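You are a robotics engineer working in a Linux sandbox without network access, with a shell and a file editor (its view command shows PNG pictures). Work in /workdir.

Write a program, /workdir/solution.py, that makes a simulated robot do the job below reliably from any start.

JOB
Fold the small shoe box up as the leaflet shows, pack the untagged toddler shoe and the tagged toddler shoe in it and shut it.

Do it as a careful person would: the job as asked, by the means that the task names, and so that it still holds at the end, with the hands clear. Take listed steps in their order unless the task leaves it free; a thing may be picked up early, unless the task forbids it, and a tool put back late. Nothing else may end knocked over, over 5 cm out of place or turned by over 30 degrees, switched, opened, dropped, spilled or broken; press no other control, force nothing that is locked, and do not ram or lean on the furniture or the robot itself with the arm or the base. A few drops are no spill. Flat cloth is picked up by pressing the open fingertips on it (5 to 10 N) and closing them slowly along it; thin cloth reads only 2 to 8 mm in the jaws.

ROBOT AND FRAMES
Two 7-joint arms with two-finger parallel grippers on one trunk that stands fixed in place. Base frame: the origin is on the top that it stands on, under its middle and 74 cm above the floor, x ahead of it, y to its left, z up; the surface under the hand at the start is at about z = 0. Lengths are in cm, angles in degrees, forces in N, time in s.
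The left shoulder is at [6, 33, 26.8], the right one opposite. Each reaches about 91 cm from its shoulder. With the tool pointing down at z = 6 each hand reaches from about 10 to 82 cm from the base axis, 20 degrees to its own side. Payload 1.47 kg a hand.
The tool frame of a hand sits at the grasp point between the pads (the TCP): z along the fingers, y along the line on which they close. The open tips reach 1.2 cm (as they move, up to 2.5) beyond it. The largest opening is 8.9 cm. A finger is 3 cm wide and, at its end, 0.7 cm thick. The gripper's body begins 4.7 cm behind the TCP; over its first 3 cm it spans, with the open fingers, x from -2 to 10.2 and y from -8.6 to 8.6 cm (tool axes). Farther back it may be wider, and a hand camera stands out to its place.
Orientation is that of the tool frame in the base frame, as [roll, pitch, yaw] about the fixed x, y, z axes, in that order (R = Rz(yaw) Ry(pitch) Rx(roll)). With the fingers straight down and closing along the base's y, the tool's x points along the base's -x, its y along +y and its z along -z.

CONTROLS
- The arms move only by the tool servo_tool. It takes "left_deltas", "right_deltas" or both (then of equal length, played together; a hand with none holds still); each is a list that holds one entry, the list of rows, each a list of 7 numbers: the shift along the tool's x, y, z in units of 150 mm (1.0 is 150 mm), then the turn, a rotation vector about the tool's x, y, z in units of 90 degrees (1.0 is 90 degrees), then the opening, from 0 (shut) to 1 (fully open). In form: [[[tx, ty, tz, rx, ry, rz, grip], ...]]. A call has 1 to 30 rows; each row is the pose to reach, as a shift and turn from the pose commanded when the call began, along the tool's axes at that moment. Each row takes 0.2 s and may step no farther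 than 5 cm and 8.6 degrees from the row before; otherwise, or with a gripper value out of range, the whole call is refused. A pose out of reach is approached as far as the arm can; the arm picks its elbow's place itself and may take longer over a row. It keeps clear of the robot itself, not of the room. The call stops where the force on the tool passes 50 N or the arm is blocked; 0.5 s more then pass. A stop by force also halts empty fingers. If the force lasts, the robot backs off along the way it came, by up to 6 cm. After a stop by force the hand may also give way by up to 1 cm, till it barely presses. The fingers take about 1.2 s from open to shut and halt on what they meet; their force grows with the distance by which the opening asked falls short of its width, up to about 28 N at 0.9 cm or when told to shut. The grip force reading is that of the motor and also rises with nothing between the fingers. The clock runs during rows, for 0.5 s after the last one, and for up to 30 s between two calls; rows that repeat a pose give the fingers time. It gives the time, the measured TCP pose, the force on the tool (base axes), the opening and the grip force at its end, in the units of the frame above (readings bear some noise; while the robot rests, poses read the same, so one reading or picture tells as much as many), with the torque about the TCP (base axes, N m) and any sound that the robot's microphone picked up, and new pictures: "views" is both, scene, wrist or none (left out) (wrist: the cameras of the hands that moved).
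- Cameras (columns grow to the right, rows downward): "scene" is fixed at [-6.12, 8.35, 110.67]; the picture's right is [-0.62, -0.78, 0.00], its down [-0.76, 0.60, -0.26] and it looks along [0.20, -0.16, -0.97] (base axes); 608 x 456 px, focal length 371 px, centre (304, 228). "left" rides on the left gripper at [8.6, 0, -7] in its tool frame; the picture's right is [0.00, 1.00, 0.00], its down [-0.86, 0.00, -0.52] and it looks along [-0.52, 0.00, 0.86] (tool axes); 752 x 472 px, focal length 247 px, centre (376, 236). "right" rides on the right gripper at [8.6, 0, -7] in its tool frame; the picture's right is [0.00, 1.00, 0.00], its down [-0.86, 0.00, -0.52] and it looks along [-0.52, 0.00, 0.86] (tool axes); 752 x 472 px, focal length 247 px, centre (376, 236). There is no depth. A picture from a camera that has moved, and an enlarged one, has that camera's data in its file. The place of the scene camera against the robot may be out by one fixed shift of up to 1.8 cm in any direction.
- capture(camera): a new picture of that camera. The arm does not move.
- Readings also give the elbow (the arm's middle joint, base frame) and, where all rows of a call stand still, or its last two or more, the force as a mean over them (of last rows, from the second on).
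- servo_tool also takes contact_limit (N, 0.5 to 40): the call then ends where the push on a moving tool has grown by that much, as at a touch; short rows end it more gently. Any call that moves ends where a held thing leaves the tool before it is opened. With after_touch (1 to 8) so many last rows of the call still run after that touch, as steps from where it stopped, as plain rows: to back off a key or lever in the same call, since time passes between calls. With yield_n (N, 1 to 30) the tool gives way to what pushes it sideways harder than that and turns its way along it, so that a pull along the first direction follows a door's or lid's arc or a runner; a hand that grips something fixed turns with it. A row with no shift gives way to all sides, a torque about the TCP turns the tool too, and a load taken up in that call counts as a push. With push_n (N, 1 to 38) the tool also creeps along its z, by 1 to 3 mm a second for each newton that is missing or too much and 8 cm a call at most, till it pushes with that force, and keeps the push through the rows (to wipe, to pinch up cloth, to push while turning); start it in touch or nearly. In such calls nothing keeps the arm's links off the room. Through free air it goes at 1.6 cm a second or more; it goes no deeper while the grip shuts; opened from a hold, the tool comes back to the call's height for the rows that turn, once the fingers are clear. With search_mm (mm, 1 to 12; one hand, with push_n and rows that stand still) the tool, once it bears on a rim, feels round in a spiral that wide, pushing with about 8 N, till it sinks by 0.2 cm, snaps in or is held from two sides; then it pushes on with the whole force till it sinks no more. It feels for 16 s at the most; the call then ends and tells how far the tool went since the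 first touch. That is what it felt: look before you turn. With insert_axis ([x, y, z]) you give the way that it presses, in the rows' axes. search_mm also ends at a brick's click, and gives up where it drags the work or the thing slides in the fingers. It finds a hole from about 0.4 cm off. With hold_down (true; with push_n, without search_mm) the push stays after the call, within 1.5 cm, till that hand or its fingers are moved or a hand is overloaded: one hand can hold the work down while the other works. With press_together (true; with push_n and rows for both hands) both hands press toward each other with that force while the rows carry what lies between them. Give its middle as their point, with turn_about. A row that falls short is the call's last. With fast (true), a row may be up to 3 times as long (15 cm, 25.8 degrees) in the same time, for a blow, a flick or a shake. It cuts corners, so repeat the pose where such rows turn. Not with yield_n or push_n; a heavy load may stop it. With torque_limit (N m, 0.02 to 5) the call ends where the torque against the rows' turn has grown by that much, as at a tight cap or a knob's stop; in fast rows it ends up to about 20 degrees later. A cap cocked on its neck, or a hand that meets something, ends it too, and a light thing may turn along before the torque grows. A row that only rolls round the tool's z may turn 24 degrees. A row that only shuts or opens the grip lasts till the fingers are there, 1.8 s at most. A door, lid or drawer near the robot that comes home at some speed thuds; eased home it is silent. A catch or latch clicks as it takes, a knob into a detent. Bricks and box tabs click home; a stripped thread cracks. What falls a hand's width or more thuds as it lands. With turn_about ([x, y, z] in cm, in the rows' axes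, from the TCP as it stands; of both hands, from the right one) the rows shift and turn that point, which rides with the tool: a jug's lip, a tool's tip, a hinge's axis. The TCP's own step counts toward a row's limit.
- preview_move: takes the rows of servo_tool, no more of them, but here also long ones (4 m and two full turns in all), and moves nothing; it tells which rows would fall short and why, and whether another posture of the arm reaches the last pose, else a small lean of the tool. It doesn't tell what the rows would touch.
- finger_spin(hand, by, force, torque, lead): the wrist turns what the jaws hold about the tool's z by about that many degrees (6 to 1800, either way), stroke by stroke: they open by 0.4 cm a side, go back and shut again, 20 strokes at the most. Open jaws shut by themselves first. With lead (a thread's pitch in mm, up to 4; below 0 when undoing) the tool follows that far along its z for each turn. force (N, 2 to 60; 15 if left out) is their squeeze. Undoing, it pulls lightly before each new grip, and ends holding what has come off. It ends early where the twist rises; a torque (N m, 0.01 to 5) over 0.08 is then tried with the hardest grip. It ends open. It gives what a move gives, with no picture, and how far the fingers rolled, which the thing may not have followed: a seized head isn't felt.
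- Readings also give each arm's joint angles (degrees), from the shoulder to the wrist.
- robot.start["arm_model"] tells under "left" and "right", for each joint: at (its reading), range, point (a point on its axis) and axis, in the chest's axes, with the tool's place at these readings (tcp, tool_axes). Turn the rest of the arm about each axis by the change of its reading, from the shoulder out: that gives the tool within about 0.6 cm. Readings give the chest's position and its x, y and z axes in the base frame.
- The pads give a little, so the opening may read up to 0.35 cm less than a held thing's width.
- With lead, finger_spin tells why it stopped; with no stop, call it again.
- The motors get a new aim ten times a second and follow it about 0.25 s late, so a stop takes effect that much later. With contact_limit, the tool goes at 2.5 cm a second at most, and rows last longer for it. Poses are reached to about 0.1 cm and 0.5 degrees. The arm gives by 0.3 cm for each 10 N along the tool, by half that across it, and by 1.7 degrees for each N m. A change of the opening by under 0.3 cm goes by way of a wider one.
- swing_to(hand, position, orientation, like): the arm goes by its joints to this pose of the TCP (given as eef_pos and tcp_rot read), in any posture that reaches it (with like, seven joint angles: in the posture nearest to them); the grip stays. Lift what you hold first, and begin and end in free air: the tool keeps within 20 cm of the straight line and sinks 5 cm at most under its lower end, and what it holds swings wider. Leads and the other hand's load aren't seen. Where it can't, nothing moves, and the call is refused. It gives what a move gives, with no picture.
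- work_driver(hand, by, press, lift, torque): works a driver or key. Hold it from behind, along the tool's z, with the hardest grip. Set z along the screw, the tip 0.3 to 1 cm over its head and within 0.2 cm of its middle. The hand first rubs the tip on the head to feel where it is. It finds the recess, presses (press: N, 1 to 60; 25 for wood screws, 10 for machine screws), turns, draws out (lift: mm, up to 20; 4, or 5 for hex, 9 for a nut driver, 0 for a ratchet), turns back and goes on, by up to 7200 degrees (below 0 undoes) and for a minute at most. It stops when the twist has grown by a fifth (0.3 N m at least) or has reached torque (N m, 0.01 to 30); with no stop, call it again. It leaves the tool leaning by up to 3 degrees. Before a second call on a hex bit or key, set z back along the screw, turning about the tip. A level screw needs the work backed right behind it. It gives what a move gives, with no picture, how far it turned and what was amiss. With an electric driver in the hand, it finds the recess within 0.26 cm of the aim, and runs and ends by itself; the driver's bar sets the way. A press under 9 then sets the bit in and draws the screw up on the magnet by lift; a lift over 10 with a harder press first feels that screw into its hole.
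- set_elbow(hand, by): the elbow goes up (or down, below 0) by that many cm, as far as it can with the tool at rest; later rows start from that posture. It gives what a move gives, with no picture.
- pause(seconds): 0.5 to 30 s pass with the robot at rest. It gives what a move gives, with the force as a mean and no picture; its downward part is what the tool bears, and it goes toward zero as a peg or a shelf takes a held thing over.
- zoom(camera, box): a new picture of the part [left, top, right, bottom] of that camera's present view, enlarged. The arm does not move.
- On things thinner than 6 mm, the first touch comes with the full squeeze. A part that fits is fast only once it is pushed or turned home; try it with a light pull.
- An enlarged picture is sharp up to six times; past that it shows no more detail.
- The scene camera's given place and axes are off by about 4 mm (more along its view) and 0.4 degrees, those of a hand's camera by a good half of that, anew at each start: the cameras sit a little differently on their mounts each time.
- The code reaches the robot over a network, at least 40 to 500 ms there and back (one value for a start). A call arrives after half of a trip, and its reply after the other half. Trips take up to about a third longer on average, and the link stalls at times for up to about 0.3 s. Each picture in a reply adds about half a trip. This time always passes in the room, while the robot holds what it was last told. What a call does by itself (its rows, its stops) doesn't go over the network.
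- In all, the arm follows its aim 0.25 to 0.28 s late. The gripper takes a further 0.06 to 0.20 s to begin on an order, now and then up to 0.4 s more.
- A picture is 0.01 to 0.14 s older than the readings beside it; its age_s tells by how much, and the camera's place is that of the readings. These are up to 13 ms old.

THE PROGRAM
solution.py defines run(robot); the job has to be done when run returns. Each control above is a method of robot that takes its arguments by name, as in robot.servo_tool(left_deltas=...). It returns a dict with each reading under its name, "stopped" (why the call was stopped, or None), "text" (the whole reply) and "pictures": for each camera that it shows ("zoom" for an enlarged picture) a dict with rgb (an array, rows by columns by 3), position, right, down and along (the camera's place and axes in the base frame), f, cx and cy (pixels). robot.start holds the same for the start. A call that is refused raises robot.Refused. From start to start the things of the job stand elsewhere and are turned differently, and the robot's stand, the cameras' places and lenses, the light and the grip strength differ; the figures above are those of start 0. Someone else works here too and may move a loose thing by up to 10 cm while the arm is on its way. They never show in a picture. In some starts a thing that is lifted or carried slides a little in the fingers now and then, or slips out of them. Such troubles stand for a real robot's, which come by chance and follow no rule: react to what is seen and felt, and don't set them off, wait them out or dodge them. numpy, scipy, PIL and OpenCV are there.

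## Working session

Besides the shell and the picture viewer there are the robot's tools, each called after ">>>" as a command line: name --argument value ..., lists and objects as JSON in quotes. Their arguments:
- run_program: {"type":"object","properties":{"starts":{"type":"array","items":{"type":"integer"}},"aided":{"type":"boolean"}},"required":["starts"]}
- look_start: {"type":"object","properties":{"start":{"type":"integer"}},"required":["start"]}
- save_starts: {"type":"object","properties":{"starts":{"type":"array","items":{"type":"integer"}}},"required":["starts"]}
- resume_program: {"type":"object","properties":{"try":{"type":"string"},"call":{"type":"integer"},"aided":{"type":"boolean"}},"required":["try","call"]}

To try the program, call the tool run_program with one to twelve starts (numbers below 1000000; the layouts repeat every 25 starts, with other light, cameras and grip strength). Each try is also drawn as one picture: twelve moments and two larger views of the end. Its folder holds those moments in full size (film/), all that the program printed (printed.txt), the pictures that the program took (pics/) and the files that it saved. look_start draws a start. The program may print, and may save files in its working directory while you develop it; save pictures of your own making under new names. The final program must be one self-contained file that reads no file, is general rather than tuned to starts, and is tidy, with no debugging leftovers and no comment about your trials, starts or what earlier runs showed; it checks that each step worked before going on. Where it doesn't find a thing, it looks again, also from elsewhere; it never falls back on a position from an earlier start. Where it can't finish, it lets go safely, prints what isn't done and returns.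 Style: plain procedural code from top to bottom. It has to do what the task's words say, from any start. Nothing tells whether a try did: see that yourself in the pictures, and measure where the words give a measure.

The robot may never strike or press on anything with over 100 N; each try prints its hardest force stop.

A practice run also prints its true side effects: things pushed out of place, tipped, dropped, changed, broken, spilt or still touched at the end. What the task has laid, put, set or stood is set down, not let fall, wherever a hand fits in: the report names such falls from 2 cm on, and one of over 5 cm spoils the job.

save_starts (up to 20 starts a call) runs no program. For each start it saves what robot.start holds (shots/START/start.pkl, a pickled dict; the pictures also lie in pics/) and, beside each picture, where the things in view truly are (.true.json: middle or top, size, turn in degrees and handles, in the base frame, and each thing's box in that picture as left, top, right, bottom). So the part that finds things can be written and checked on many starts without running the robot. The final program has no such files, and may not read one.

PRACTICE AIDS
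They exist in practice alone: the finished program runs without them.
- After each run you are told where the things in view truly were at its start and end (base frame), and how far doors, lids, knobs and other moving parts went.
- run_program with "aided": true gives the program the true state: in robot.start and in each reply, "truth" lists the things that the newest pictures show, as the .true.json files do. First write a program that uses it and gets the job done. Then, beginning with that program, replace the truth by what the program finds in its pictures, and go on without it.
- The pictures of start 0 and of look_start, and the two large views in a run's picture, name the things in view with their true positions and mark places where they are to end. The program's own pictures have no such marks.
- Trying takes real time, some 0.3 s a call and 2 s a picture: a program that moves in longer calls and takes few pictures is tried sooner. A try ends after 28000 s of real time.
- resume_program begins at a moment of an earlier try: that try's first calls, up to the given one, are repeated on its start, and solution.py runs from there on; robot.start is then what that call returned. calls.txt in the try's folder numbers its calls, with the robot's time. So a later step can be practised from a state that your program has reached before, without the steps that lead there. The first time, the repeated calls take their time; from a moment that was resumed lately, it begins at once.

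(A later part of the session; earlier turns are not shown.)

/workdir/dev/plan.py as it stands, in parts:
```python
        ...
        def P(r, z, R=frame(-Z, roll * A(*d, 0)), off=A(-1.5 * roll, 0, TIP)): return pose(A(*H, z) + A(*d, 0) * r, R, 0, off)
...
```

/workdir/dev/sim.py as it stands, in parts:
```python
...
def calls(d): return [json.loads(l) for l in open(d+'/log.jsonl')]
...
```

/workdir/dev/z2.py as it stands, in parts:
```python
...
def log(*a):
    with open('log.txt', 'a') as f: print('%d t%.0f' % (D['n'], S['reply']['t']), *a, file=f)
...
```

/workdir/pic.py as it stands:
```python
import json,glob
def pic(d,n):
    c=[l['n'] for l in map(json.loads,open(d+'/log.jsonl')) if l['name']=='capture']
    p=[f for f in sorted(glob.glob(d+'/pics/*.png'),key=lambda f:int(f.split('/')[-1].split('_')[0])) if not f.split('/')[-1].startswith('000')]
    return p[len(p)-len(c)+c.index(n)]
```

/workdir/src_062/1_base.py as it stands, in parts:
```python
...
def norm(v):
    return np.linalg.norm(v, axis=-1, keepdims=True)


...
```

```bash
cd /workdir && ls runs/062_start50 runs/062_start50/film; cut -c1-170 runs/062_start56/log.txt | awk '/outer/{f=1} f' | tail -42; cut -c1-170 runs/062_start60/log.txt | awk '/outer/{f=1} f' | tail -75
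```

```text
runs/062_start50:
S0016.pkl
S0044.pkl
S0058.pkl
S0108.pkl
S0143.pkl
S0183.pkl
S0211.pkl
S0239.pkl
S0285.pkl
S0316.pkl
S0363.pkl
S0391.pkl
S0420.pkl
S0464.pkl
S0539.pkl
S0568.pkl
calls.txt
film
film.png
fixed.npz
log.jsonl
log.txt
pics
printed.txt
solution.py

runs/062_start50/film:
00_0s.png
01_43s.png
02_95s.png
03_147s.png
04_235s.png
05_333s.png
06_517s.png
07_711s.png
08_878s.png
09_1026s.png
10_1265s.png
11_1431s.png
499 t972 drag l -4.0,-5.7,5.7 -> 29.3,36.1,151.7
506 t984   hover l -0.0,0.3,-0.5 err(0.0,0.0,0.0) r115 w6 d0.10
514 t999 look 29.4,36.1,151.7 err(0.0,0.0,0.1) r161 w8 d0.08
517 t1004 arranged m1.4 [('l', 30), ('r', 0)] cpu7
523 t1012   hover l -0.0,0.1,0.1 err(-0.0,0.1,0.1) r142 w3 d0.07
530 t1024   hover r 0.1,0.1,0.1 err(0.1,0.0,-0.6) r141 w0 d0.07
546 t1054   hover l -0.0,-0.2,0.4 err(-0.1,0.0,-0.5) r49 w5 d0.20
560 t1083   view_of 30.3,34.0 32 r34 w227 d0.20
566 t1093   view_of 30.3,34.0 35 r14 w40 d0.73
570 t1100 look 28.9,40.1,155.3 err(0.0,0.0,-0.3) r380 w10 d0.05 back=43/44 tuck=63/61 be+=87/86 w+=99/99 o+=52/51 t+=35/38 i+=62/61 be-=98/97 i-=78/80
570 t1100 drag l -4.0,-5.7,5.7 -> 29.5,36.2,145.4
575 t1114   hover l 0.1,0.2,-0.4 err(0.1,0.1,-0.2) r83 w4 d0.12
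583 t1126 look 29.6,36.4,144.9 err(0.1,0.1,-0.5) r115 w2 d0.09
586 t1132 arranged m1.8 [('l', 0), ('r', 0)] cpu4
592 t1140   hover l -0.1,0.0,0.5 err(0.1,0.2,-0.1) r87 w1 d0.10
600 t1151   hover r 0.1,0.1,-0.2 err(0.0,0.0,-0.1) r109 w2 d0.09
604 t1164 AGAIN the finger slid off the back ear make_fold>roll_wall>raise_back>check_prop
609 t1170 look 29.6,36.5,145.2 err(0.0,0.0,0.0) r243 w7 d0.05 fe-=90/91
609 t1170 arranged m1.8 [('l', 0), ('r', 0)] cpu0
613 t1176   hover l -0.0,0.1,0.1 err(0.0,0.1,0.1) r88 w0 d0.10
619 t1184   hover r 0.2,0.2,-0.2 err(0.0,-0.0,0.1) r107 w1 d0.10
635 t1213   hover l 0.1,0.5,-3.5 err(-0.3,-0.7,2.9) r27 w25 d0.27
636 t1215 AGAIN the finger slid off the back ear make_fold>roll_wall>check_prop
640 t1220 look 30.0,37.4,142.2 err(0.0,0.0,0.0) r179 w11 d0.06 i+=68/65
640 t1220 drag l -4.0,-5.7,5.7 -> 30.0,36.2,144.8
646 t1234   hover l 0.1,0.1,-0.4 err(0.1,0.1,-0.2) r85 w1 d0.14
654 t1246 look 30.1,36.1,144.8 err(0.1,0.1,-0.4) r108 w1 d0.09
657 t1252 arranged m1.5 [('l', 0), ('r', 0)] cpu3
663 t1260   hover l -0.1,0.0,0.6 err(0.0,0.2,0.1) r89 w0 d0.09
671 t1274   hover r 0.0,-0.0,0.2 err(0.0,0.0,0.1) r103 w4 d0.10
676 t1288 AGAIN the finger slid off the back ear make_fold>roll_wall>raise_back>check_prop
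681 t1295 look 30.0,36.2,145.2 err(0.0,0.1,0.1) r239 w9 d0.05 tuck=67/61
681 t1295 arranged m1.5 [('l', 0), ('r', 0)] cpu0
685 t1301   hover l -0.0,-0.0,0.2 err(-0.0,0.1,0.2) r87 w1 d0.10
691 t1310   hover r 0.1,-0.1,-0.2 err(0.0,0.0,-0.2) r109 w7 d0.10
697 t1325 AGAIN the finger slid off the back ear make_fold>roll_wall>raise_back>check_prop
702 t1331 look 30.0,36.2,145.2 err(0.0,0.1,0.0) r228 w7 d0.06
702 t1331 arranged m1.5 [('l', 0), ('r', 0)] cpu0
706 t1337   hover l -0.0,0.1,0.2 err(0.0,0.1,0.1) r88 w1 d0.10
712 t1346   hover r 0.1,0.1,-0.1 err(-0.0,-0.0,-0.2) r103 w7 d0.11
718 t1361 AGAIN the finger slid off the back ear make_fold>roll_wall>raise_back>check_prop
721 t1367 END
422 t961 look 34.1,10.5,-112.6 err(0.1,-0.2,0.1) r358 w15 d0.06 o+=39/40 i+=46/47
422 t961 == folding the crease ('outer', 1)
423 t966 arranged m2.2 [('r', 30), ('l', 0)] cpu0
429 t976   hover r -0.0,-0.0,0.2 err(0.0,-0.2,0.2) r147 w3 d0.07
436 t988   hover l 0.0,-0.0,-0.4 err(-0.0,-0.1,-0.0) r145 w2 d0.07
449 t1019   hover r 0.2,0.1,-0.0 err(0.2,-0.3,-0.9) r28 w16 d0.24
458 t1046   stop servo_tool ['right'] stopped in row 4 (right hand): the held thing left the tool; the commanded pose is now the measured one
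458 t1046   heard click, click
461 t1050   stop servo_tool ['right'] stopped in row 2 (right hand): the held thing left the tool; the commanded pose is now the measured one
464 t1055   stop servo_tool ['right'] stopped in row 2 (right hand): the held thing left the tool; the commanded pose is now the measured one
467 t1060   stop servo_tool ['right'] stopped in row 2 (right hand): the held thing left the tool; the commanded pose is now the measured one
469 t1063   stop servo_tool ['right'] stopped in row 2 (right hand): the held thing left the tool; the commanded pose is now the measured one
471 t1066   stop servo_tool ['right'] stopped in row 2 (right hand): the held thing left the tool; the commanded pose is now the measured one
475 t1073   stop servo_tool ['right'] stopped in row 2 (right hand): the held thing left the tool; the commanded pose is now the measured one
478 t1078   stop servo_tool ['right'] stopped in row 2 (right hand): the held thing left the tool; the commanded pose is now the measured one
489 t1095 look 34.0,9.9,-114.9 err(0.1,-0.2,0.1) r190 w7 d0.06 back=90/90 tuck=76/61 be+=94/90 w+=99/99 o+=94/90 t+=89/91 i+=90/88
489 t1095 == folding the crease ('outer', -1)
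492 t1102 arranged m2.2 [('l', 30), ('r', 30)] cpu0
498 t1114   hover r -0.0,0.1,-0.2 err(0.1,-0.1,0.0) r74 w1 d0.08
507 t1132   hover l 0.1,0.2,-0.1 err(-0.0,0.0,-0.3) r70 w0 d0.10
520 t1158 look 33.9,10.0,-114.9 err(-0.1,-0.1,-0.2) r226 w17 d0.05 front=91/90 be+=90/90 w+=92/92 o+=90/90 o-=39/41 i-=46/46
520 t1158 == folding the crease ('outer', -1)
520 t1158 drag l -4.0,-5.7,5.7 -> 32.4,8.9,-108.0
529 t1191   hover l 1.6,-0.5,4.8 err(-1.7,0.5,-3.9) r54 w5 d0.14
537 t1206 look 32.2,8.5,-107.8 err(-0.0,-0.2,0.2) r116 w10 d0.07 w+=102/98 o-=39/2 i-=46/38
538 t1210 arranged m0.5 [('l', 0), ('r', 0)] cpu13
544 t1218   hover r 0.1,-0.1,0.1 err(0.0,-0.2,0.4) r70 w13 d0.09
554 t1236   hover l 0.1,0.0,-0.1 err(0.0,-0.1,0.2) r19 w41 d0.29
566 t1272 AGAIN the left hand was held up: out of reach make_fold>roll_wall>go
571 t1280 look 32.3,8.5,-107.8 err(0.1,-0.2,0.4) r212 w15 d0.05 fe-=0/91 o-=0/2 i-=42/38
571 t1280 drag l -4.0,-5.7,5.7 -> 33.0,9.7,-117.7
576 t1296 REFUSED swing_to it found no way there; nothing moved
577 t1298 REFUSED swing_to it found no way there; nothing moved
578 t1300 REFUSED swing_to it found no way there; nothing moved
578 t1300 AGAIN it found no way there; nothing moved make_fold>arrange>arrange>drag>drag>pinch>approach>approach>transfer>swing>swing>swing
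581 t1304   view_of 34.0,10.3 32 r101 w0 d0.10
587 t1317   view_of 34.0,10.3 35 r191 w6 d0.10
591 t1324 look 32.3,8.6,-108.2 err(0.1,-0.1,-0.3) r274 w7 d0.06 back=85/87 tuck=63/63 fe-=17/91 i-=36/38
591 t1324 drag l -4.0,-5.7,5.7 -> 33.2,10.5,-120.2
599 t1342   hover l -0.1,0.2,0.2 err(0.1,-0.0,-0.1) r74 w1 d0.14
607 t1356 look 32.9,10.6,-120.1 err(-0.2,-0.1,-0.2) r148 w3 d0.07 w+=98/98 i-=44/38
610 t1363 arranged m2.0 [('l', 0), ('r', 0)] cpu5
616 t1373   hover r 0.2,-0.0,-0.1 err(-0.1,-0.1,0.0) r78 w0 d0.07
623 t1385   hover l 0.1,0.3,0.5 err(0.1,-0.1,-0.1) r49 w1 d0.25
632 t1407 look 32.9,10.8,-119.9 err(-0.0,-0.1,-0.1) r231 w3 d0.06 fe-=92/92 i-=39/38
635 t1415 arranged m0.7 [('l', 0), ('r', 0)] cpu0
641 t1426   hover r 0.0,-0.1,0.0 err(0.0,-0.1,-0.1) r76 w0 d0.07
650 t1441   hover l 0.2,0.0,0.1 err(-0.1,-0.1,-0.4) r50 w1 d0.26
672 t1500 look 33.1,10.8,-119.6 err(0.1,-0.1,0.2) r177 w6 d0.06 i-=92/90
672 t1500 drag l -4.0,-5.7,5.7 -> 33.6,7.7,-109.1
682 t1534   view_of 35.2,11.7 32 r17 w124 d0.77
688 t1548 look 32.9,7.1,-138.0 err(0.0,-0.0,0.1) r187 w16 d0.09 w+=90/98
688 t1548 AGAIN the box has been moved make_fold>arrange>arrange>drag>drag>pinch>approach>approach
690 t1548   view_of 35.2,7.2 32 r304 w15 d0.07
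694 t1556   view_of 35.2,7.2 35 r244 w24 d0.08
698 t1566 look 32.9,7.0,-138.1 err(-0.0,-0.1,0.0) r241 w12 d0.06 lid=5/-1 w+=98/98
698 t1566 drag l -4.0,-5.7,5.7 -> 32.2,4.1,-116.9
704 t1586   hover l -0.0,0.1,0.1 err(-0.0,-0.0,0.1) r73 w1 d0.16
712 t1601 look 32.0,4.1,-117.2 err(-0.1,-0.1,-0.2) r147 w9 d0.06 lid=-1/-0 w+=92/98
715 t1610 arranged m0.5 [('l', 0), ('r', 0)] cpu10
721 t1618   hover r 0.1,-0.2,-0.0 err(-0.0,-0.2,-0.1) r88 w2 d0.08
731 t1636   hover l 0.1,-0.0,0.2 err(0.1,-0.2,0.1) r58 w6 d0.19
735 t1651   stop servo_tool ['left_'] stopped in row 9 (left hand): the arm was blocked (arm near the other arm); the commanded pose is now the meas
735 t1651 AGAIN the left hand was held up: stopped in row 9 (left hand): the arm was blocked (arm near the other arm); the commanded pose is now the measured one make_fol
740 t1659 look 32.0,4.1,-117.2 err(-0.0,-0.1,0.8) r235 w9 d0.05 w+=98/98 o-=8/8
746 t1673 arranged m0.5 [('l', 0), ('r', 0)] cpu1
752 t1681   hover r -0.0,-0.1,0.2 err(-0.0,-0.1,0.8) r87 w0 d0.08
762 t1698   hover l 0.3,0.2,0.4 err(0.1,-0.2,0.3) r58 w10 d0.15
770 t1723   stop servo_tool ['left_'] stopped in row 5 (left hand): the held thing left the tool; the commanded pose is now the measured one
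782 t1742 look 32.3,4.3,-117.7 err(0.0,-0.2,0.5) r204 w6 d0.05 back=90/91
788 t1759 arranged m0.4 [('l', 0), ('r', 0)] cpu2
794 t1767   hover r 0.0,-0.1,-0.2 err(0.0,-0.2,0.4) r84 w1 d0.08
804 t1786   hover l 0.1,0.2,-0.1 err(0.0,-0.2,0.3) r53 w3 d0.17
816 t1820 AGAIN the left hand was held up: out of reach make_fold>roll_wall>go
819 t1826 END
```

```bash
cd /workdir && python3 lt.py 062_start51 559 566 lr back lid o- box| cut -c1-150; echo; python3 lt.py 062_start56 530 560 lr back be- be+ fe+ o+ t+ i+ box | cut -c1-170; echo; python3 lt.py 062_start60 520 537 lr o- i- box | cut -c1-150
```

```text
559 t1062 r4 l(7.7,-1.6,2.8) F(-5,7,15) w0.7 r(-7.9,1.8,2.4) F(3,-22,38) w0.7 back=? lid=? o-=90 box=-0.1,0.7,0.1,-2 4 (right hand): the force on the 
560 t1064 l3 l(7.6,-1.7,2.9) F(0,0,-0) w2.7 r(-8.0,1.5,2.3) F(0,-1,0) w0.7 back=? lid=? o-=90 box=-0.2,0.5,0.1,-1  
561 t1066 l7 l(7.6,-5.3,11.1) F(1,-1,-1) w2.6 r(-8.0,1.5,2.3) F(-0,0,0) w0.7 back=83 lid=? o-=90 box=-0.2,0.5,0.1,-1  
562 t1068 r8 l(7.6,-5.3,11.0) F(0,-0,1) w2.6 r(-8.1,0.6,4.1) F(-0,1,-1) w0.7 back=83 lid=? o-=90 box=-0.2,-0.5,1.8,-1  
565 t1071 sw l(7.6,-5.3,11.0) F(0,0,-1) w2.7 r(-11.2,1.3,21.0) F(0,0,-2) w0.7 back=84 lid=4 o-=90 box=-3.3,1.2,18.7,5  
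566 t1072 sw l(7.5,-5.3,11.0) F(1,-0,1) w2.7 r(-16.9,10.0,32.9) F(0,0,-0) w0.7 back=84 lid=4 o-=90 box=-8.9,10.2,30.8,9  

531 t1026 r7 l(4.0,-5.7,3.2) F(0,1,-0) w0.2 r(-10.6,13.2,2.0) F(0,-0,1) w0.0 back=0 be-=92 be+=? fe+=90 o+=39 t+=-1 i+=45 box=0.0,-0.1,0.1,0  
532 t1029 r11 l(4.0,-5.9,3.3) F(-0,-2,1) w0.2 r(-8.2,12.0,2.0) F(-1,3,0) w0.0 back=0 be-=94 be+=? fe+=90 o+=39 t+=-1 i+=45 box=-0.1,-0.3,0.1,1  
533 t1036 r29 l(4.0,-5.8,3.2) F(0,-2,0) w0.2 r(-8.2,4.1,6.2) F(0,0,6) w0.0 back=80 be-=104 be+=94 fe+=90 o+=39 t+=-1 i+=? box=-0.1,-0.3,0.1,1  
534 t1037 r5 l(4.0,-5.8,3.2) F(-1,-2,0) w0.2 r(-8.2,3.4,6.0) F(-1,-0,6) w0.0 back=87 be-=104 be+=94 fe+=90 o+=39 t+=-1 i+=? box=-0.0,-0.1,0.1,1  
535 t1039 r4 l(4.0,-5.8,3.2) F(-1,-2,-0) w0.2 r(-8.1,3.2,5.9) F(-0,-1,8) w0.0 back=89 be-=105 be+=94 fe+=90 o+=39 t+=-1 i+=? box=-0.0,-0.1,0.1,1  
536 t1040 r3 l(4.0,-5.8,3.2) F(-1,-1,0) w0.2 r(-8.1,3.1,5.9) F(0,-2,9) w0.0 back=90 be-=105 be+=94 fe+=90 o+=39 t+=-1 i+=? box=-0.0,-0.1,0.1,1  
537 t1041 r3 l(4.0,-5.7,3.2) F(-2,-1,-0) w0.2 r(-8.1,3.1,5.9) F(1,-3,11) w0.0 back=90 be-=105 be+=94 fe+=90 o+=39 t+=-1 i+=? box=-0.0,-0.1,0.1,1  
538 t1043 r3 l(4.0,-5.7,3.2) F(-1,-1,-0) w0.2 r(-8.1,3.1,5.8) F(1,-3,13) w0.0 back=91 be-=105 be+=94 fe+=90 o+=39 t+=-1 i+=? box=-0.0,-0.1,0.1,1  
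539 t1044 l3 l(4.0,-5.7,3.2) F(-0,-0,-1) w3.1 r(-8.1,3.1,5.8) F(1,-3,13) w0.0 back=91 be-=105 be+=94 fe+=90 o+=39 t+=-1 i+=? box=-0.0,-0.1,0.1,1  
540 t1046 l3 l(3.9,-5.7,10.3) F(0,1,0) w3.1 r(-8.1,3.1,5.8) F(1,-4,13) w0.0 back=91 be-=106 be+=? fe+=90 o+=? t+=? i+=45 box=-0.1,-0.0,0.1,1  
541 t1047 l1 l(3.9,-5.7,11.5) F(0,0,-0) w8.8 r(-8.2,3.1,5.8) F(1,-3,13) w0.0 back=91 be-=105 be+=? fe+=90 o+=? t+=? i+=45 box=-0.1,-0.0,0.1,1  
542 t1049 sw l(12.0,-18.6,24.3) F(0,-0,0) w8.8 r(-8.2,3.1,5.8) F(-1,-3,13) w0.0 back=91 be-=105 be+=94 fe+=90 o+=? t+=? i+=? box=-0.1,-0.0,0.1,1  
543 t1051 sw l(20.6,-4.1,10.4) F(0,0,0) w8.8 r(-8.2,3.1,5.8) F(-0,-5,13) w0.0 back=91 be-=106 be+=? fe+=? o+=39 t+=-1 i+=45 box=-0.1,-0.0,0.1,0  
544 t1053 sw l(23.3,1.7,13.7) F(-0,0,1) w8.8 r(-8.2,3.1,5.8) F(-1,-3,13) w0.0 back=92 be-=106 be+=? fe+=? o+=? t+=-1 i+=45 box=-0.1,-0.0,0.1,0  
545 t1054 l2 l(23.3,1.7,13.7) F(0,-0,0) w8.8 r(-8.2,3.1,5.8) F(0,-3,12) w0.0 back=92 be-=106 be+=? fe+=? o+=? t+=-1 i+=45 box=-0.1,-0.0,0.1,0  
547 t1056 l6 l(23.3,2.1,5.6) F(1,-1,-0) w8.8 r(-8.2,3.1,5.8) F(-0,-4,12) w0.0 back=92 be-=106 be+=? fe+=? o+=39 t+=-1 i+=45 box=-0.1,-0.0,0.1,0  
548 t1062 l23 l(11.9,1.8,6.4) F(5,-1,3) w8.6 r(-8.2,3.2,5.7) F(0,-1,13) w0.0 back=? be-=109 be+=94 fe+=90 o+=64 t+=2 i+=64 box=-0.4,-0.3,0.1,-2  
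549 t1065 l16 l(6.8,1.8,6.5) F(2,0,5) w4.0 r(-8.2,3.2,5.7) F(-1,0,13) w0.0 back=? be-=112 be+=94 fe+=90 o+=86 t+=3 i+=83 box=-0.4,-0.3,0.1,-3  
550 t1069 l11 l(6.9,1.8,2.6) F(1,3,12) w4.2 r(-8.2,3.7,4.5) F(-0,-1,1) w0.0 back=91 be-=168 be+=90 fe+=90 o+=90 t+=39 i+=132 box=0.0,-1.1,0.3,0  
551 t1071 l9 l(7.7,1.8,2.2) F(-3,2,10) w4.1 r(-8.2,3.6,4.5) F(-1,-3,1) w0.0 back=91 be-=122 be+=90 fe+=90 o+=90 t+=54 i+=126 box=0.6,-1.1,0.6,0  
552 t1074 l8 l(7.8,1.8,1.6) F(3,9,22) w4.1 r(-8.3,3.7,4.5) F(-2,-2,-0) w0.0 back=91 be-=109 be+=90 fe+=90 o+=90 t+=55 i+=124 box=0.7,-1.2,0.5,0  
553 t1075 l4 l(7.7,1.6,1.4) F(4,9,29) w4.1 r(-8.2,3.7,4.5) F(-2,-1,-0) w0.0 back=83 be-=128 be+=90 fe+=90 o+=90 t+=66 i+=114 box=0.6,-1.5,0.6,1  
554 t1077 l5 l(7.7,1.5,1.3) F(3,12,35) w4.2 r(-8.1,3.6,4.6) F(-2,-2,0) w0.0 back=83 be-=136 be+=90 fe+=90 o+=90 t+=79 i+=101 box=0.6,-1.6,0.6,1  
555 t1079 l9 l(7.9,1.8,2.2) F(1,1,-0) w4.2 r(-8.2,3.7,4.5) F(-2,-1,1) w0.0 back=84 be-=123 be+=90 fe+=90 o+=90 t+=80 i+=100 box=0.9,-1.2,1.1,1  
556 t1081 l5 l(7.8,-1.6,9.4) F(0,1,-1) w4.2 r(-8.2,3.7,4.5) F(0,-1,1) w0.0 back=84 be-=98 be+=90 fe+=90 o+=90 t+=80 i+=101 box=0.9,-4.6,8.2,1  
557 t1082 r2 l(7.8,-1.6,9.4) F(0,1,0) w4.2 r(-8.2,3.7,7.6) F(1,0,0) w0.0 back=84 be-=98 be+=90 fe+=90 o+=90 t+=80 i+=101 box=0.9,-4.6,8.2,1  
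558 t1083 r3 l(7.8,-1.6,9.4) F(-0,-0,-0) w4.2 r(-8.3,3.7,14.5) F(-0,1,-0) w0.0 back=84 be-=98 be+=90 fe+=90 o+=90 t+=79 i+=101 box=0.9,-4.6,8.2,1  

521 t1173 sw l(-12.9,-1.3,16.2) F(-0,0,-2) w5.4 r(18.2,-0.7,6.6) F(1,-1,0) w2.7 o-=? i-=38 box=-0.3,1.8,0.1,4  
522 t1176 sw l(-12.9,-1.3,16.2) F(0,0,-1) w5.4 r(27.1,11.0,18.5) F(-0,-1,0) w2.7 o-=2 i-=38 box=-0.3,1.8,0.1,4  
523 t1178 sw l(-12.9,-1.3,16.2) F(1,-0,-0) w5.4 r(17.9,1.7,35.6) F(-2,-1,-0) w2.7 o-=2 i-=38 box=-0.3,1.8,0.1,4  
524 t1180 l1 l(-12.9,-1.3,17.2) F(0,0,-0) w8.9 r(17.9,1.7,35.5) F(-0,-0,0) w2.7 o-=2 i-=38 box=-0.3,1.8,0.1,4  
525 t1184 sw l(-10.1,-0.9,22.8) F(0,-0,-0) w8.9 r(17.9,1.7,35.5) F(0,-1,0) w2.7 o-=2 i-=38 box=-0.3,1.8,0.1,4  
526 t1186 sw l(-1.0,-32.8,37.4) F(-1,0,-0) w8.9 r(17.9,1.7,35.5) F(0,-1,-1) w2.7 o-=? i-=? box=-0.3,1.8,0.1,4  
527 t1190 sw l(-4.0,-7.2,9.3) F(-0,-0,0) w8.9 r(17.9,1.7,35.5) F(-1,0,-0) w2.7 o-=2 i-=? box=-0.3,1.8,0.1,4  
528 t1191 l2 l(-3.9,-7.2,9.4) F(1,1,0) w8.9 r(17.9,1.7,35.5) F(-0,-1,2) w2.7 o-=2 i-=? box=-0.3,1.8,0.1,4  
530 t1194 l5 l(-3.9,-7.2,3.0) F(-0,0,1) w8.9 r(17.9,1.7,35.5) F(-0,-1,0) w2.7 o-=2 i-=38 box=-0.3,1.8,0.1,4  
531 t1196 l9 l(-3.9,-6.1,2.9) F(1,-0,0) w1.8 r(17.9,1.7,35.5) F(-0,-0,0) w2.7 o-=2 i-=? box=-0.4,0.5,0.1,8  
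532 t1198 l4 l(-3.9,-5.7,3.2) F(-0,-0,0) w0.2 r(17.9,1.7,35.5) F(0,0,-0) w2.7 o-=2 i-=? box=0.3,0.0,0.1,-0  
533 t1202 l13 l(-1.6,-7.1,3.5) F(1,-0,-0) w0.2 r(17.9,1.7,35.5) F(0,-0,0) w2.7 o-=2 i-=? box=1.9,-0.9,0.4,7  
534 t1204 l3 l(-1.6,-7.1,3.5) F(0,-0,-0) w3.1 r(17.9,1.7,35.5) F(0,-0,-0) w2.7 o-=2 i-=? box=1.9,-1.0,0.1,7  
535 t1206 l4 l(-1.6,-7.5,12.6) F(0,0,1) w3.1 r(17.9,1.7,35.5) F(-0,1,-0) w2.7 o-=2 i-=? box=1.9,-1.0,0.1,7  
```

```bash
cd /workdir && cat > an6.py <<'E'
import json,sys,glob,numpy as np
from scipy.spatial.transform import Rotation as Rot
d=sorted(glob.glob('/workdir/runs/*'+sys.argv[1]))[-1]; ns=list(map(int,sys.argv[2].split(',')))
for l in open(d+'/log.txt'):
    w=l.split()
    if int(w[0])<=ns[0] and w[2]=='look': P=np.array(w[3].split(','),float)
B=Rot.from_euler('z',P[2],degrees=True).as_matrix()
for l in map(json.loads,open(d+'/log.jsonl')):
    if l['n'] in ns:
        for t in l['r']['truth']:
            if any(k in t['name'] for k in sys.argv[3:]):
                print(l['n'],t['name'][15:],{k:(((np.array(v)-P*(1,1,0))@B).round(1).tolist() if k in('centre','pivot','handle') else v) for k,v in t.items() if k not in('name','box','boxes','axis','kind')})
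E
python3 an6.py 062_start56 547,548,549,550 'right inner' 'right wall top' 'right lid wing' | cut -c1-260;  python3 an6.py 062_start50 512 'right inner' 'right wall top' 'right lid wing' | cut -c1-260; python3 lt.py 062_start60 505 521 lr o- i- box | cut -c1-150
```

```text
547 right inner wall {'centre': [13.7, 0.1, 7.6], 'handles': [[17.0, 42.6, 9.9]], 'moves': 'turns', 'pivot': [13.3, 0.1, 4.4], 'now': 44.8, 'shut_open': [90.0, 0.0]}
547 right wall top {'centre': [13.1, 0.1, 4.3], 'moves': 'turns', 'pivot': [13.0, 0.2, 4.1], 'now': -0.8, 'shut_open': [90.0, 0.0]}
548 right wall top {'centre': [10.6, -0.7, 6.1], 'moves': 'turns', 'pivot': [10.4, -0.6, 5.9], 'now': 2.1, 'shut_open': [90.0, 0.0]}
548 right inner wall {'centre': [8.6, -0.6, 8.7], 'handles': [[23.4, 39.9, 10.6]], 'moves': 'turns', 'pivot': [10.7, -0.6, 6.3], 'now': 63.6, 'shut_open': [90.0, 0.0]}
548 right lid wing {'centre': [5.4, 3.5, 12.3], 'handles': [[25.3, 36.4, 13.5]], 'moves': 'turns', 'pivot': [7.1, 5.2, 12.0], 'now': 131.1, 'shut_open': [90.0, 0.0]}
549 right wall top {'centre': [8.1, -0.7, 6.7], 'moves': 'turns', 'pivot': [8.1, -0.7, 6.5], 'now': 3.4, 'shut_open': [90.0, 0.0]}
549 right inner wall {'centre': [4.9, -0.5, 7.4], 'handles': [[27.3, 37.7, 7.7]], 'moves': 'turns', 'pivot': [8.1, -0.7, 7.0], 'now': 83.3, 'shut_open': [90.0, 0.0]}
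549 right lid wing {'centre': [4.7, 5.2, 12.2], 'handles': [[25.0, 32.7, 13.4]], 'moves': 'turns', 'pivot': [7.0, 5.5, 12.0], 'now': 172.0, 'shut_open': [90.0, 0.0]}
550 right inner wall {'centre': [7.4, -1.1, 3.8], 'handles': [[23.8, 40.4, 1.4]], 'moves': 'turns', 'pivot': [8.0, -1.1, 6.9], 'now': 132.2, 'shut_open': [90.0, 0.0]}
550 right wall top {'centre': [8.1, -1.1, 6.7], 'moves': 'turns', 'pivot': [8.2, -1.1, 6.5], 'now': 38.9, 'shut_open': [90.0, 0.0]}
550 right lid wing {'centre': [5.9, 2.8, 12.3], 'handles': [[25.2, 37.0, 13.5]], 'moves': 'turns', 'pivot': [7.6, 4.5, 12.0], 'now': 136.0, 'shut_open': [90.0, 0.0]}
512 right wall top {'centre': [10.5, -0.8, 6.2], 'moves': 'turns', 'pivot': [10.5, -0.8, 5.9], 'now': 5.5, 'shut_open': [90.0, 0.0]}
512 right inner wall {'centre': [8.2, -0.7, 8.4], 'handles': [[36.0, 12.2, 10.0]], 'moves': 'turns', 'pivot': [10.5, -0.8, 6.4], 'now': 68.4, 'shut_open': [90.0, 0.0]}
512 right lid wing {'centre': [4.9, 4.3, 12.3], 'handles': [[33.9, 7.0, 13.5]], 'moves': 'turns', 'pivot': [7.1, 5.3, 12.0], 'now': 156.3, 'shut_open': [90.0, 0.0]}
505 t1130 sw l(-14.8,-1.5,9.8) F(0,0,-0) w6.2 r(3.2,-5.8,2.2) F(-0,-1,0) w0.2 o-=? i-=90 box=-0.1,-0.0,0.1,-0  
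506 t1132 l2 l(-14.8,-1.5,9.8) F(1,-1,1) w6.2 r(3.2,-5.8,2.2) F(0,0,0) w0.2 o-=? i-=90 box=-0.1,-0.0,0.1,-0  
508 t1134 l4 l(-14.7,-1.5,3.7) F(0,1,1) w6.2 r(3.2,-5.8,2.2) F(0,-0,0) w0.2 o-=0 i-=90 box=-0.2,-0.1,0.1,-0  
509 t1136 l3 l(-14.7,-1.5,3.1) F(0,1,-0) w1.8 r(3.2,-5.8,2.2) F(0,-0,1) w0.2 o-=0 i-=90 box=-0.1,-0.0,0.1,-0  
510 t1138 l4 l(-14.9,-1.5,3.0) F(-3,0,0) w0.2 r(3.3,-5.8,2.2) F(3,-0,1) w0.2 o-=1 i-=89 box=0.0,-0.1,0.1,-0  
511 t1145 l30 l(-9.5,-1.5,9.7) F(-1,1,0) w0.2 r(3.2,-5.8,2.2) F(1,-1,-0) w0.2 o-=79 i-=13 box=-0.0,-0.1,0.1,-0  
512 t1147 l5 l(-9.5,-1.5,9.7) F(-1,1,1) w0.2 r(3.2,-5.8,2.2) F(1,-1,0) w0.2 o-=79 i-=13 box=-0.0,-0.1,0.1,-0  
513 t1149 l7 l(-12.8,-1.6,8.0) F(-3,1,3) w0.2 r(3.2,-5.8,2.2) F(1,-1,1) w0.2 o-=47 i-=44 box=-0.0,-0.1,0.1,-0  
514 t1152 l3 l(-12.8,-1.6,8.2) F(-0,0,0) w5.4 r(3.2,-5.8,2.2) F(0,-0,-0) w0.2 o-=41 i-=46 box=-0.2,-0.1,0.1,-0  
515 t1153 l4 l(-13.0,-1.4,16.2) F(0,-0,0) w5.4 r(3.2,-5.8,2.2) F(1,1,0) w0.2 o-=? i-=46 box=-0.2,-0.1,0.1,-0  
516 t1155 r3 l(-13.0,-1.4,16.2) F(0,-0,0) w5.4 r(3.1,-5.8,2.1) F(0,0,-0) w2.7 o-=? i-=46 box=-0.2,-0.1,0.1,-0  
517 t1157 r2 l(-12.9,-1.4,16.2) F(-1,-0,-0) w5.4 r(3.3,-5.8,5.1) F(0,-1,0) w2.7 o-=? i-=46 box=-0.2,-0.1,0.1,-0  
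518 t1158 r3 l(-12.9,-1.4,16.2) F(-0,1,0) w5.4 r(3.3,-5.7,12.3) F(-1,-0,0) w2.7 o-=? i-=46 box=-0.2,-0.1,0.1,-0  
521 t1173 sw l(-13.0,-1.4,16.2) F(-0,0,-2) w5.4 r(18.1,-0.8,6.6) F(1,-1,0) w2.7 o-=? i-=38 box=-0.3,1.6,0.1,4  
```

```bash
cd /workdir && cat > an7.py <<'E'
import json,sys,glob,numpy as np
from scipy.spatial.transform import Rotation as Rot
for d in sorted(glob.glob('/workdir/runs/%s_*'%sys.argv[1])):
    L=list(map(json.loads,open(d+'/log.jsonl'))); looks={int(l.split()[0]):np.array(l.split()[3].split(','),float) for l in open(d+'/log.txt') if l.split()[2]=='look'}
    for i,l in enumerate(L):
        k=[k for k in l['kw'] if 'delt' in k]
        if k and len(l['kw'][k[0]][0])==11 and abs(l['kw'][k[0]][0][-1][-1]-3/8.88)<1e-3:
            h=k[0][:-7]; P=looks[max(n for n in looks if n<=l['n'])]; B=Rot.from_euler('z',P[2],degrees=True).as_matrix(); out=[]
            for m in L[i-2:i]:
                r=m['r']; T={t['name'][15:]:t for t in r['truth']}
                R=Rot.from_euler('xyz',r[h+'_tcp_rot'],degrees=True).as_matrix(); w=r[h+'_width']
                p=r[h+'_eef_pos']+R[:,2]*(-3.2+np.sqrt(5.7**2-(w/2-.85)**2)); s=np.sign(((p-P*(1,1,0))@B)[0]); n='right ' if s>0 else 'left '
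                try:
                    t=T[n+'inner wall']; a=np.array(t['centre'])-t['pivot']; a/=np.linalg.norm(a); nn=np.cross(B[:,1],a)*s
                    c=min([p+1.5*x*R[:,0]+y*(w/2+e)*R[:,1] for x in (1,-1) for y in [-np.sign((R[:,1]@B)[0]*s)] for e in (0,.7)],key=lambda c:(c-t['pivot'])@nn)
                    out.append('o%.0f t%.0f i%.0f w%.0f gap %.2f F%s |'%(T[n+'outer wall']['now'],T[n+'wall top']['now'],t['now'],T[n+'lid wing']['now'],(c-t['pivot'])@nn,(np.array(r.get(h+'_mean force',r[h+'_wrist_force']))@B).round(0)))
                except KeyError: out.append('?')
            print(d[-2:],l['n'],int(s),h[0],*out)
E
python3 an7.py 062 | grep -v "i10[4-9]\|^50 [67][3-9]"; python3 an7.py 060
```

```text
50 514 1 l o66 t6 i68 w156 gap -1.30 F[ 2. -1.  2.] | o86 t6 i101 w144 gap 0.39 F[ 1. -1.  0.] |
50 604 -1 r o72 t7 i73 w154 gap -0.41 F[-1. -1.  2.] | o88 t7 i90 w102 gap 0.05 F[-0. -0.  1.] |
51 473 1 l o66 t6 i63 w147 gap -1.52 F[1. 0. 1.] | o86 t7 i99 w136 gap 0.35 F[ 1. -0.  1.] |
51 554 -1 r o73 t3 i79 w156 gap -0.22 F[-2.  1.  2.] | o88 t4 i94 w95 gap -0.04 F[-1. -1.  0.] |
52 547 1 l o70 t7 i70 w160 gap -0.63 F[ 3. -1.  1.] | o85 t8 i96 w126 gap 0.32 F[2. 0. 1.] |
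52 635 -1 r o74 t3 i75 w156 gap -0.38 F[-1. -0.  2.] | o86 t4 i97 w96 gap 0.01 F[-0. -0.  0.] |
55 604 1 l o68 t6 i58 w147 gap -1.66 F[ 4. -1.  4.] | o87 t8 i96 w153 gap 0.32 F[ 2. -0.  1.] |
55 678 -1 r o77 t3 i74 w157 gap -0.25 F[-2. -0.  2.] | o90 t4 i93 w96 gap 0.07 F[-0. -0.  1.] |
56 550 1 l o64 t2 i64 w131 gap -1.82 F[ 5. -1.  3.] | o86 t3 i83 w172 gap -0.74 F[2. 0. 5.] |
58 505 1 l o61 t64 i3 w128 gap -1.83 F[ 6. -0.  5.] | o88 t73 i6 w172 gap -0.58 F[ 1. -1.  3.] |
58 579 -1 r o72 t11 i68 w156 gap -0.53 F[-2. -2.  2.] | o90 t12 i85 w95 gap 0.03 F[-1. -0.  0.] |
58 610 -1 r o63 t32 i75 w93 gap 0.43 F[ 1. -1.  0.] | o88 t30 i70 w95 gap 0.05 F[-0. -0.  0.] |
60 453 1 r o69 t3 i76 w162 gap -0.60 F[ 1. -1.  2.] | o84 t4 i101 w132 gap -0.00 F[ 1. -1.  0.] |
60 558 -1 l o2 t-1 i38 w100 gap -11.44 F[ 0. -0. -0.] | ?
60 735 -1 l o8 t1 i90 w99 gap -6.91 F[ 0. -0. -1.] | ?
60 766 -1 l o9 t2 i90 w96 gap -6.67 F[-0. -1.  0.] | ?
60 808 -1 l o8 t2 i90 w101 gap -6.84 F[ 1. -1. -1.] | ?
61 527 1 l o63 t4 i59 w109 gap -1.92 F[ 7. -1.  6.] | o85 t8 i98 w141 gap 0.33 F[ 1. -1.  2.] |
61 602 -1 r o71 t3 i81 w156 gap -0.37 F[-2. -0.  2.] | o87 t4 i98 w96 gap -0.00 F[-0. -0.  1.] |
61 631 -1 r o62 t30 i77 w93 gap 0.62 F[-0.  1. -0.] | o86 t30 i72 w96 gap 0.04 F[-0.  0.  0.] |
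61 665 -1 r o54 t42 i69 w95 gap 0.45 F[-0.  0.  0.] | o86 t43 i67 w95 gap 0.70 F[-1. -0.  0.] |
62 463 1 l o67 t6 i62 w148 gap -1.59 F[ 4. -0.  6.] | o86 t8 i99 w135 gap 0.39 F[ 1. -0.  0.] |
62 541 -1 r o80 t6 i73 w159 gap -0.14 F[-0. -1.  1.] | o90 t7 i88 w97 gap 0.03 F[-1. -0.  1.] |
10 481 1 l o74 t7 i74 w166 gap -0.37 F[ 1. -1.  2.] | o86 t6 i94 w172 gap 0.09 F[3. 0. 3.] |
10 582 -1 r o71 t3 i78 w156 gap -0.43 F[-0. -1.  2.] | o87 t4 i95 w99 gap 0.01 F[-1. -0.  1.] |
11 645 1 l ? ?
t2 717 1 l o78 t7 i72 w166 gap -0.05 F[1. 1. 1.] | o87 t7 i90 w172 gap 0.09 F[ 2. -1.  2.] |
t3 568 1 l ? ?
t3 677 -1 r ? ?
t4 648 1 l o76 t3 i82 w168 gap 0.09 F[1. 0. 1.] | o87 t4 i102 w114 gap 0.50 F[ 2. -0.  1.] |
t4 758 -1 r o77 t7 i70 w159 gap -0.31 F[-1. -0.  2.] | o88 t8 i91 w94 gap -0.02 F[-0. -1.  1.] |
t5 771 1 l o77 t6 i74 w166 gap -0.05 F[ 2. -1.  2.] | o87 t7 i100 w120 gap 0.54 F[ 1. -0.  1.] |
t5 879 -1 r o81 t4 i79 w151 gap 0.06 F[-0.  1.  1.] | o85 t4 i99 w95 gap 0.06 F[-0.  0.  1.] |
t6 689 1 l o79 t6 i74 w167 gap -0.09 F[ 1. -0.  1.] | o87 t8 i99 w107 gap 0.45 F[ 2. -0. -0.] |
t6 787 -1 r o73 t3 i78 w159 gap -0.32 F[-2. -0.  2.] | o87 t4 i96 w94 gap 0.03 F[-0.  1.  0.] |
t7 655 1 l o81 t3 i77 w167 gap 0.00 F[1. 1. 1.] | o86 t5 i101 w104 gap 0.23 F[2. 0. 0.] |
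t7 770 -1 r o80 t6 i72 w159 gap -0.14 F[-1. -0.  2.] | o90 t7 i91 w108 gap 0.04 F[-0. -0.  0.] |
t7 799 -1 r o67 t27 i78 w90 gap 0.56 F[-0.  0.  1.] | o87 t26 i74 w94 gap 0.06 F[-0.  1. -0.] |
t8 472 1 l o77 t8 i70 w167 gap -0.08 F[0. 1. 1.] | o87 t10 i97 w106 gap 0.47 F[ 2. -1.  0.] |
t8 612 -1 r o69 t3 i76 w151 gap -0.62 F[-1. -1.  2.] | o82 t5 i100 w96 gap 0.06 F[-0. -0.  0.] |
t8 646 -1 r o68 t4 i102 w94 gap 0.70 F[-0. -0.  0.] | o86 t4 i97 w112 gap 0.06 F[-0.  1.  0.] |
```

```bash
cd /workdir && cat > an8.py <<'E'
import json,sys,glob,numpy as np
np.set_printoptions(precision=0,suppress=True,linewidth=200)
allr=[]
for d in sorted(glob.glob('/workdir/runs/%s_*'%sys.argv[1])):
    L=[l for l in map(json.loads,open(d+'/log.jsonl'))]
    T={int(l.split()[0]):l for l in open(d+'/calls.txt') if l.split() and l.split()[0].isdigit()}
    prev=None
    for l in L:
        r=l['r']
        if 'left_eef_pos' not in r: continue
        if l['name']=='swing_to' and prev:
            h=l['kw']['hand']; q0=np.array(prev[h+'_joint angles']); q1=np.array(r[h+'_joint angles']); like=np.array(l['kw']['like'])
            dt=r['t']-prev['t']; dq=np.abs(q1-q0).max(); off=np.abs(q1-like).max()
            allr.append((dq,dt,off))
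            if off>12 or dt>4+dq/25: print(d[-2:],l['n'],h[0],'dt%.1f dq%.0f off%.0f'%(dt,dq,off),q0,q1,like if off>12 else '',r['text'][:80].replace('\n',' ') if len(sys.argv)>2 else '')
        prev=r
a=np.array(allr); print(len(a),np.polyfit(a[:,0],a[:,1],1).round(3).tolist())
E
python3 an8.py 062 | cut -c1-200 | tail -40; python3 - <<'E'
import json
for l in map(json.loads,open('/workdir/runs/062_start60/log.jsonl')):
    if l['n'] in (521,): print(l['r']['text'][:500])
E
```

```text
58 133 r dt6.9 dq27 off1 [-15. -26.  81. 135.   9.  61. -52.] [ 12. -37.  54. 142.   1.  54. -44.]  
58 134 r dt4.3 dq148 off180 [ 12. -37.  54. 142.   1.  54. -44.] [ 128.  -41.  -14.   90.  148.  -94. -115.] [ 69. -62.  -6. 118.   2.  86.  29.] 
58 135 r dt2.7 dq68 off50 [ 128.  -41.  -14.   90.  148.  -94. -115.] [ 118.  -36.  -22.   89.  101.  -26. -107.] [ 76. -33.  -7. 103.  74.  -3. -58.] 
58 151 l dt6.1 dq32 off6 [  42.   -5.    4.  102.    0.   82. -104.] [ 43.  -5.   9. 117.   1.  68. -72.]  
58 269 l dt6.3 dq33 off1 [  22.  -13.    4.  151.    2.   42. -100.] [ 14. -17.   4. 140.   1.  58. -67.]  
58 323 r dt2.0 dq49 off15 [ 29.   5.   9. 134.  22.  34. -95.] [ 35.   2.  15. 140.  46.  23. -47.] [ 50.   2.  -0. 140.  47.  23. -47.] 
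58 324 r dt2.0 dq48 off23 [ 35.   2.  15. 140.  46.  23. -47.] [ 40.  -1.  20. 146.  70.  12.   2.] [ 63.  -1.  -3. 146.  70.  12.   2.] 
58 374 r dt12.0 dq51 off0 [   5.    7.   75.  149.   52.   -6. -147.] [ 11.  -8.  56. 146.  52.  36. -97.]  
58 452 r dt7.4 dq38 off0 [ 59. -20.   3. 153. -24.  51. -72.] [ 42. -46.  12. 135.  -6.  88. -47.]  
58 453 r dt4.2 dq166 off141 [ 42. -46.  12. 135.  -6.  88. -47.] [ 104.  -37.   -6.  118.  138.  -77. -118.] [ 45. -70.  11. 142.   0.  64.  15.] 
58 546 r dt17.4 dq33 off0 [ 30.   7.   4. 116.  -1.  57.   3.] [ 25. -26.   0. 117.   0.  89.  -0.]  
58 561 l dt17.3 dq48 off4 [ 35.   8.   2. 120.  -0.  51. 145.] [ 27.  -3.  -2. 119.  -0.  64.  97.]  
58 591 l dt17.2 dq29 off0 [ 18.   2.   1. 128.  15.  72.  29.] [  0. -26.  -0. 117.   0.  89.  -0.]  
58 623 r dt7.3 dq11 off2 [35. 33.  5. 90.  7. 82. 20.] [33. 21.  1. 97.  0. 86. 20.]  
58 648 l dt8.1 dq56 off4 [107.  22. -92. 115.  27.  75. -68.] [ 77.   1. -75. 123.  27.  90. -12.]  
60 86 r dt6.0 dq26 off1 [ -0.  29.  84. 130. -38.  52. 114.] [  4.   3.  70. 128. -41.  71. 130.]  
60 115 r dt2.1 dq40 off13 [ 66. -11.   4. 133.  -5.  50.  80.] [ 66.  -3.  13. 141.  -8.  31. 121.] [ 79.  -3.   0. 141.  -9.  31. 122.] 
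60 278 r dt33.6 dq57 off2 [ 52. -20.   8. 158.   4.  43. 170.] [ 50. -22.   7. 144.   3.  58. 113.]  
60 521 r dt15.0 dq34 off1 [ -35.   31.   97.  140.  -55.   34. -143.] [  -3.   13.   68.  135.  -27.   66. -109.]  
60 542 r dt1.9 dq35 off13 [ 62.   0.  19. 141. -28.  65. -30.] [ 56.  -0.  14. 140. -36.  45. -66.] [ 69.  -1.   0. 141. -37.  45. -65.] 
60 572 r dt6.9 dq31 off4 [ 57.   1.  16. 140. -36.  46. -62.] [ 55.  -9.  15. 150.  -5.  57. -44.]  
60 592 r dt6.5 dq31 off0 [ 53.   8.   4.  88.  -0.  85. -92.] [ 52.  -3.   3.  97.  -0.  86. -62.]  
60 673 r dt13.4 dq49 off1 [  53.   -2.   12.  143.   -4.   19. -172.] [  54.  -15.   13.  128.   -2.   55. -124.]  
60 677 l dt5.6 dq149 off139 [   7.  -13.    2.  151.    0.   42. -110.] [ -48.  -54.   19.  118. -149.  -71.  -18.] [  16.  -70.    6.  143.  -16.   68. -148.] 
60 699 r dt12.9 dq80 off2 [ 44.   4.  10.  92.  -0.  84. -80.] [ 48. -26.   1. 117.   1.  89.  -0.]  
61 70 l dt5.7 dq32 off1 [-14. -17. -16. 155.  -7.  41.  -2.] [ 19. -21.   1. 158.   0.  43. -16.]  
61 167 r dt6.7 dq50 off1 [ 70.   9.   7. 125. -16.  39. -28.] [ 51. -26.  -1. 117.  -0.  89.   0.]  
61 302 r dt28.0 dq59 off4 [  55.   14.    6.  122.  -14.   25. -155.] [ 63. -12.  -0. 120. -20.  46. -96.]  
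61 382 r dt5.6 dq19 off2 [72. 34.  0. 97. 45. 36.  4.] [ 65.  20.  -1. 112.  27.  51.  11.]  
61 544 l dt2.2 dq69 off25 [ -6.  -7. -38.  75.  15. 158.  31.] [-30. -46. -17.  83.  20. 110. 100.] [ -5. -52. -15.  84.   3. 106. 116.] 
61 647 l dt10.7 dq24 off1 [-11.  -2.  -0. 132. -12.  72. -22.] [-24. -26.  -1. 117.  -0.  89.   0.]  
61 679 l dt12.1 dq25 off1 [-15.  -1.   4. 131. -12.  73. -22.] [-24. -26.  -1. 116.  -0.  89.   1.]  
61 710 l dt10.0 dq25 off1 [-15.  -1.   4. 131. -12.  73. -22.] [-24. -26.  -1. 116.  -0.  89.   1.]  
62 118 r dt7.9 dq51 off1 [ 46. -20. -11. 156.  11.  38.  23.] [ 24. -26.   1. 117.   0.  89.  -0.]  
62 284 r dt32.7 dq45 off2 [ 89. -37. -39. 164. -30.  50.  11.] [ 48. -45.   1. 129.   1.  96.  -1.]  
62 416 l dt7.2 dq51 off0 [-12. -42.  42. 159.  48.  71.  50.] [ -0. -26.   0. 116.   0.  89.  -0.]  
62 504 r dt16.5 dq32 off1 [ 33.   4.   5. 120.  -1.  56.  15.] [ 24. -26.   0. 117.   0.  89.   0.]  
62 555 r dt6.1 dq19 off3 [40. 33.  4. 89.  6. 83. 17.] [ 40.  14.   4. 102.   1.  78.   9.]  
62 556 r dt1.3 dq18 off13 [ 40.  14.   4. 102.   1.  78.   9.] [40. -4.  7. 98. -2. 91. -9.] [52. -4. -5. 98. -2. 91. -8.] 
1622 [0.019, 1.643]
t: 1173.3
left_eef_pos: [38.15, 22.26, 18.41]
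left_tcp_rot: [-180.0, -0.1, 154.8]
left_wrist_force: [0.4, -0.1, -1.5]
left_wrist_torque: [-0.04, -0.02, 0.01]
left_width: 5.37
left_gripper_force: 0.1
left_joint angles: [-40.2, -38.4, 53.1, 144.6, 33.2, 65.1, 145.3]
left_elbow: [-3.18, 19.58, 51.65]
right_eef_pos: [25.47, -5.11, 8.85]
right_tcp_rot: [-154.7, -1.9, -168.5]
right_wrist_force: [-1.3, -0.2, 0.5]
right_wrist_torque: [0.0, 0.01, -0.02]
right_width: 2.66
right_gripper_force: 0.0
right_jo
```

```bash
cd /workdir && cat off.sh; cat dev/sim.py | head -120; cat dev/s12.py
```

```text
#!/bin/bash
cd /workdir; f=/tmp/o_$$.py; cat src/[1-5]_*.py dev/sim.py dev/$1 > $f; shift; OMP_NUM_THREADS=1 OPENBLAS_NUM_THREADS=1 python3 $f "$@"

import glob,json,time,sys,pickle
np.set_printoptions(precision=1,suppress=True,linewidth=200)
def truth(n):
    T={}
    for f in glob.glob('/workdir/shots/%d/pics/*.true.json'%n):
        d=json.load(open(f)); d=d if isinstance(d,list) else [v for v in d.values() if isinstance(v,list)][0]
        for o in d: T[o['name']]=o
    return T
WALL={0:49,8:49,12:49,1:59,10:59,3:74,5:74,6:79,2:74,11:74}; FAR={3:59,5:59,6:59}
def layout(n):
    T=truth(n); wall=WALL.get(n,69); far=FAR.get(n,64); x,y=GRID.transpose(2,0,1)
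    def rect(c,yaw,size): return np.maximum.accumulate((np.abs((GRID-c[:2])@rot(Z,yaw)[:2,:2])<=A(*size)/2+.3).all(-1))
    o=T.get('box leaflet',dict(centre=[50,-40],yaw=-97))
    tall=rect(o['centre'],o['yaw'],(42,19.3)); low=rect([far-9.3,wall-17],-90,(19,14.5))|((y<wall-120)&(x>18))
    S.clear(); S.update(wall=wall,fold={},locked={},load=None,model=pickle.load(open('/workdir/shots/%d/start.pkl'%n,'rb'))['arm_model'],table=(x>2)&(x<far)&(y<wall)&(y>wall-120),
      fixed=field([(distances(low),16),(distances(tall),27),(far-1-x,200)]),
      shoes=[dict(place=A(*T[k]['centre'][:2],T[k]['yaw']-90),roll=0) for k in ('untagged toddler shoe','tagged toddler shoe')])
    b=T['small shoe box']; S['place']=A(*b['centre'][:2],b['yaw']); set_room()
def park(*a): pass
def drag(way,end):
    path=legs(S['place'],end[None])[0]; S['place']=end if way[2][0][2] else path[0]+(path[-1]-path[0])*(.8,.8,.6); print(" [%s %d,%d,%d]"%(way[0][0],*S["place"].round()),end='',flush=True); S['drags']=S.get('drags',0)+1
def nm(k): return k if isinstance(k,str) else ''.join(w[0] for w in k[0].split())+'+-'[k[1]<0]
def dry(steps,name):
    try: arrange(steps)
    except Again: pass
    print(' %s:%.1f'%(name,judge(steps[0],S['place'][None])[0][0]),end='',flush=True)

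sys.path.insert(0,'/workdir')
from pic import pic
from PIL import Image
def rundir(s): return sorted(glob.glob('/workdir/runs/*'+s))[-1]
def calls(d): return [json.loads(l) for l in open(d+'/log.jsonl')]
def restore(d,n):
    f=max(x for x in glob.glob(d+'/S*.pkl') if int(x[-8:-4])<=max(n,min(int(y[-8:-4]) for y in glob.glob(d+'/S*.pkl'))))
    S.clear(); S.update(locked={}); S.update(pickle.load(open(f,'rb'))); S['fixed']=np.float32(np.load(d+'/fixed.npz')['fixed']); set_room()
def view_at(d,n):
    f=pic(d,n); j=json.load(open(f[:-3]+'json')); j['rgb']=np.array(Image.open(f).convert('RGB')); return labelled(f.split('_')[-1][:-4],j)
d=rundir(sys.argv[1]); restore(d,int(sys.argv[2]))
step=closing_step(); t=time.time()
print(route([step],box_handles()),time.time()-t)
g,m=good_places(step); print(len(g), (judge(step,g)[0]>0).sum(), [judge(step,p[None])[0][0] for p in g[:6]])
print([drag_room(RIM_HANDLES,card_points(S['fold']),S['place'],p[None])[0] for p in g[:6]])
print([in_box(s) for s in S['shoes']], box_handles() is RIM_HANDLES)
```

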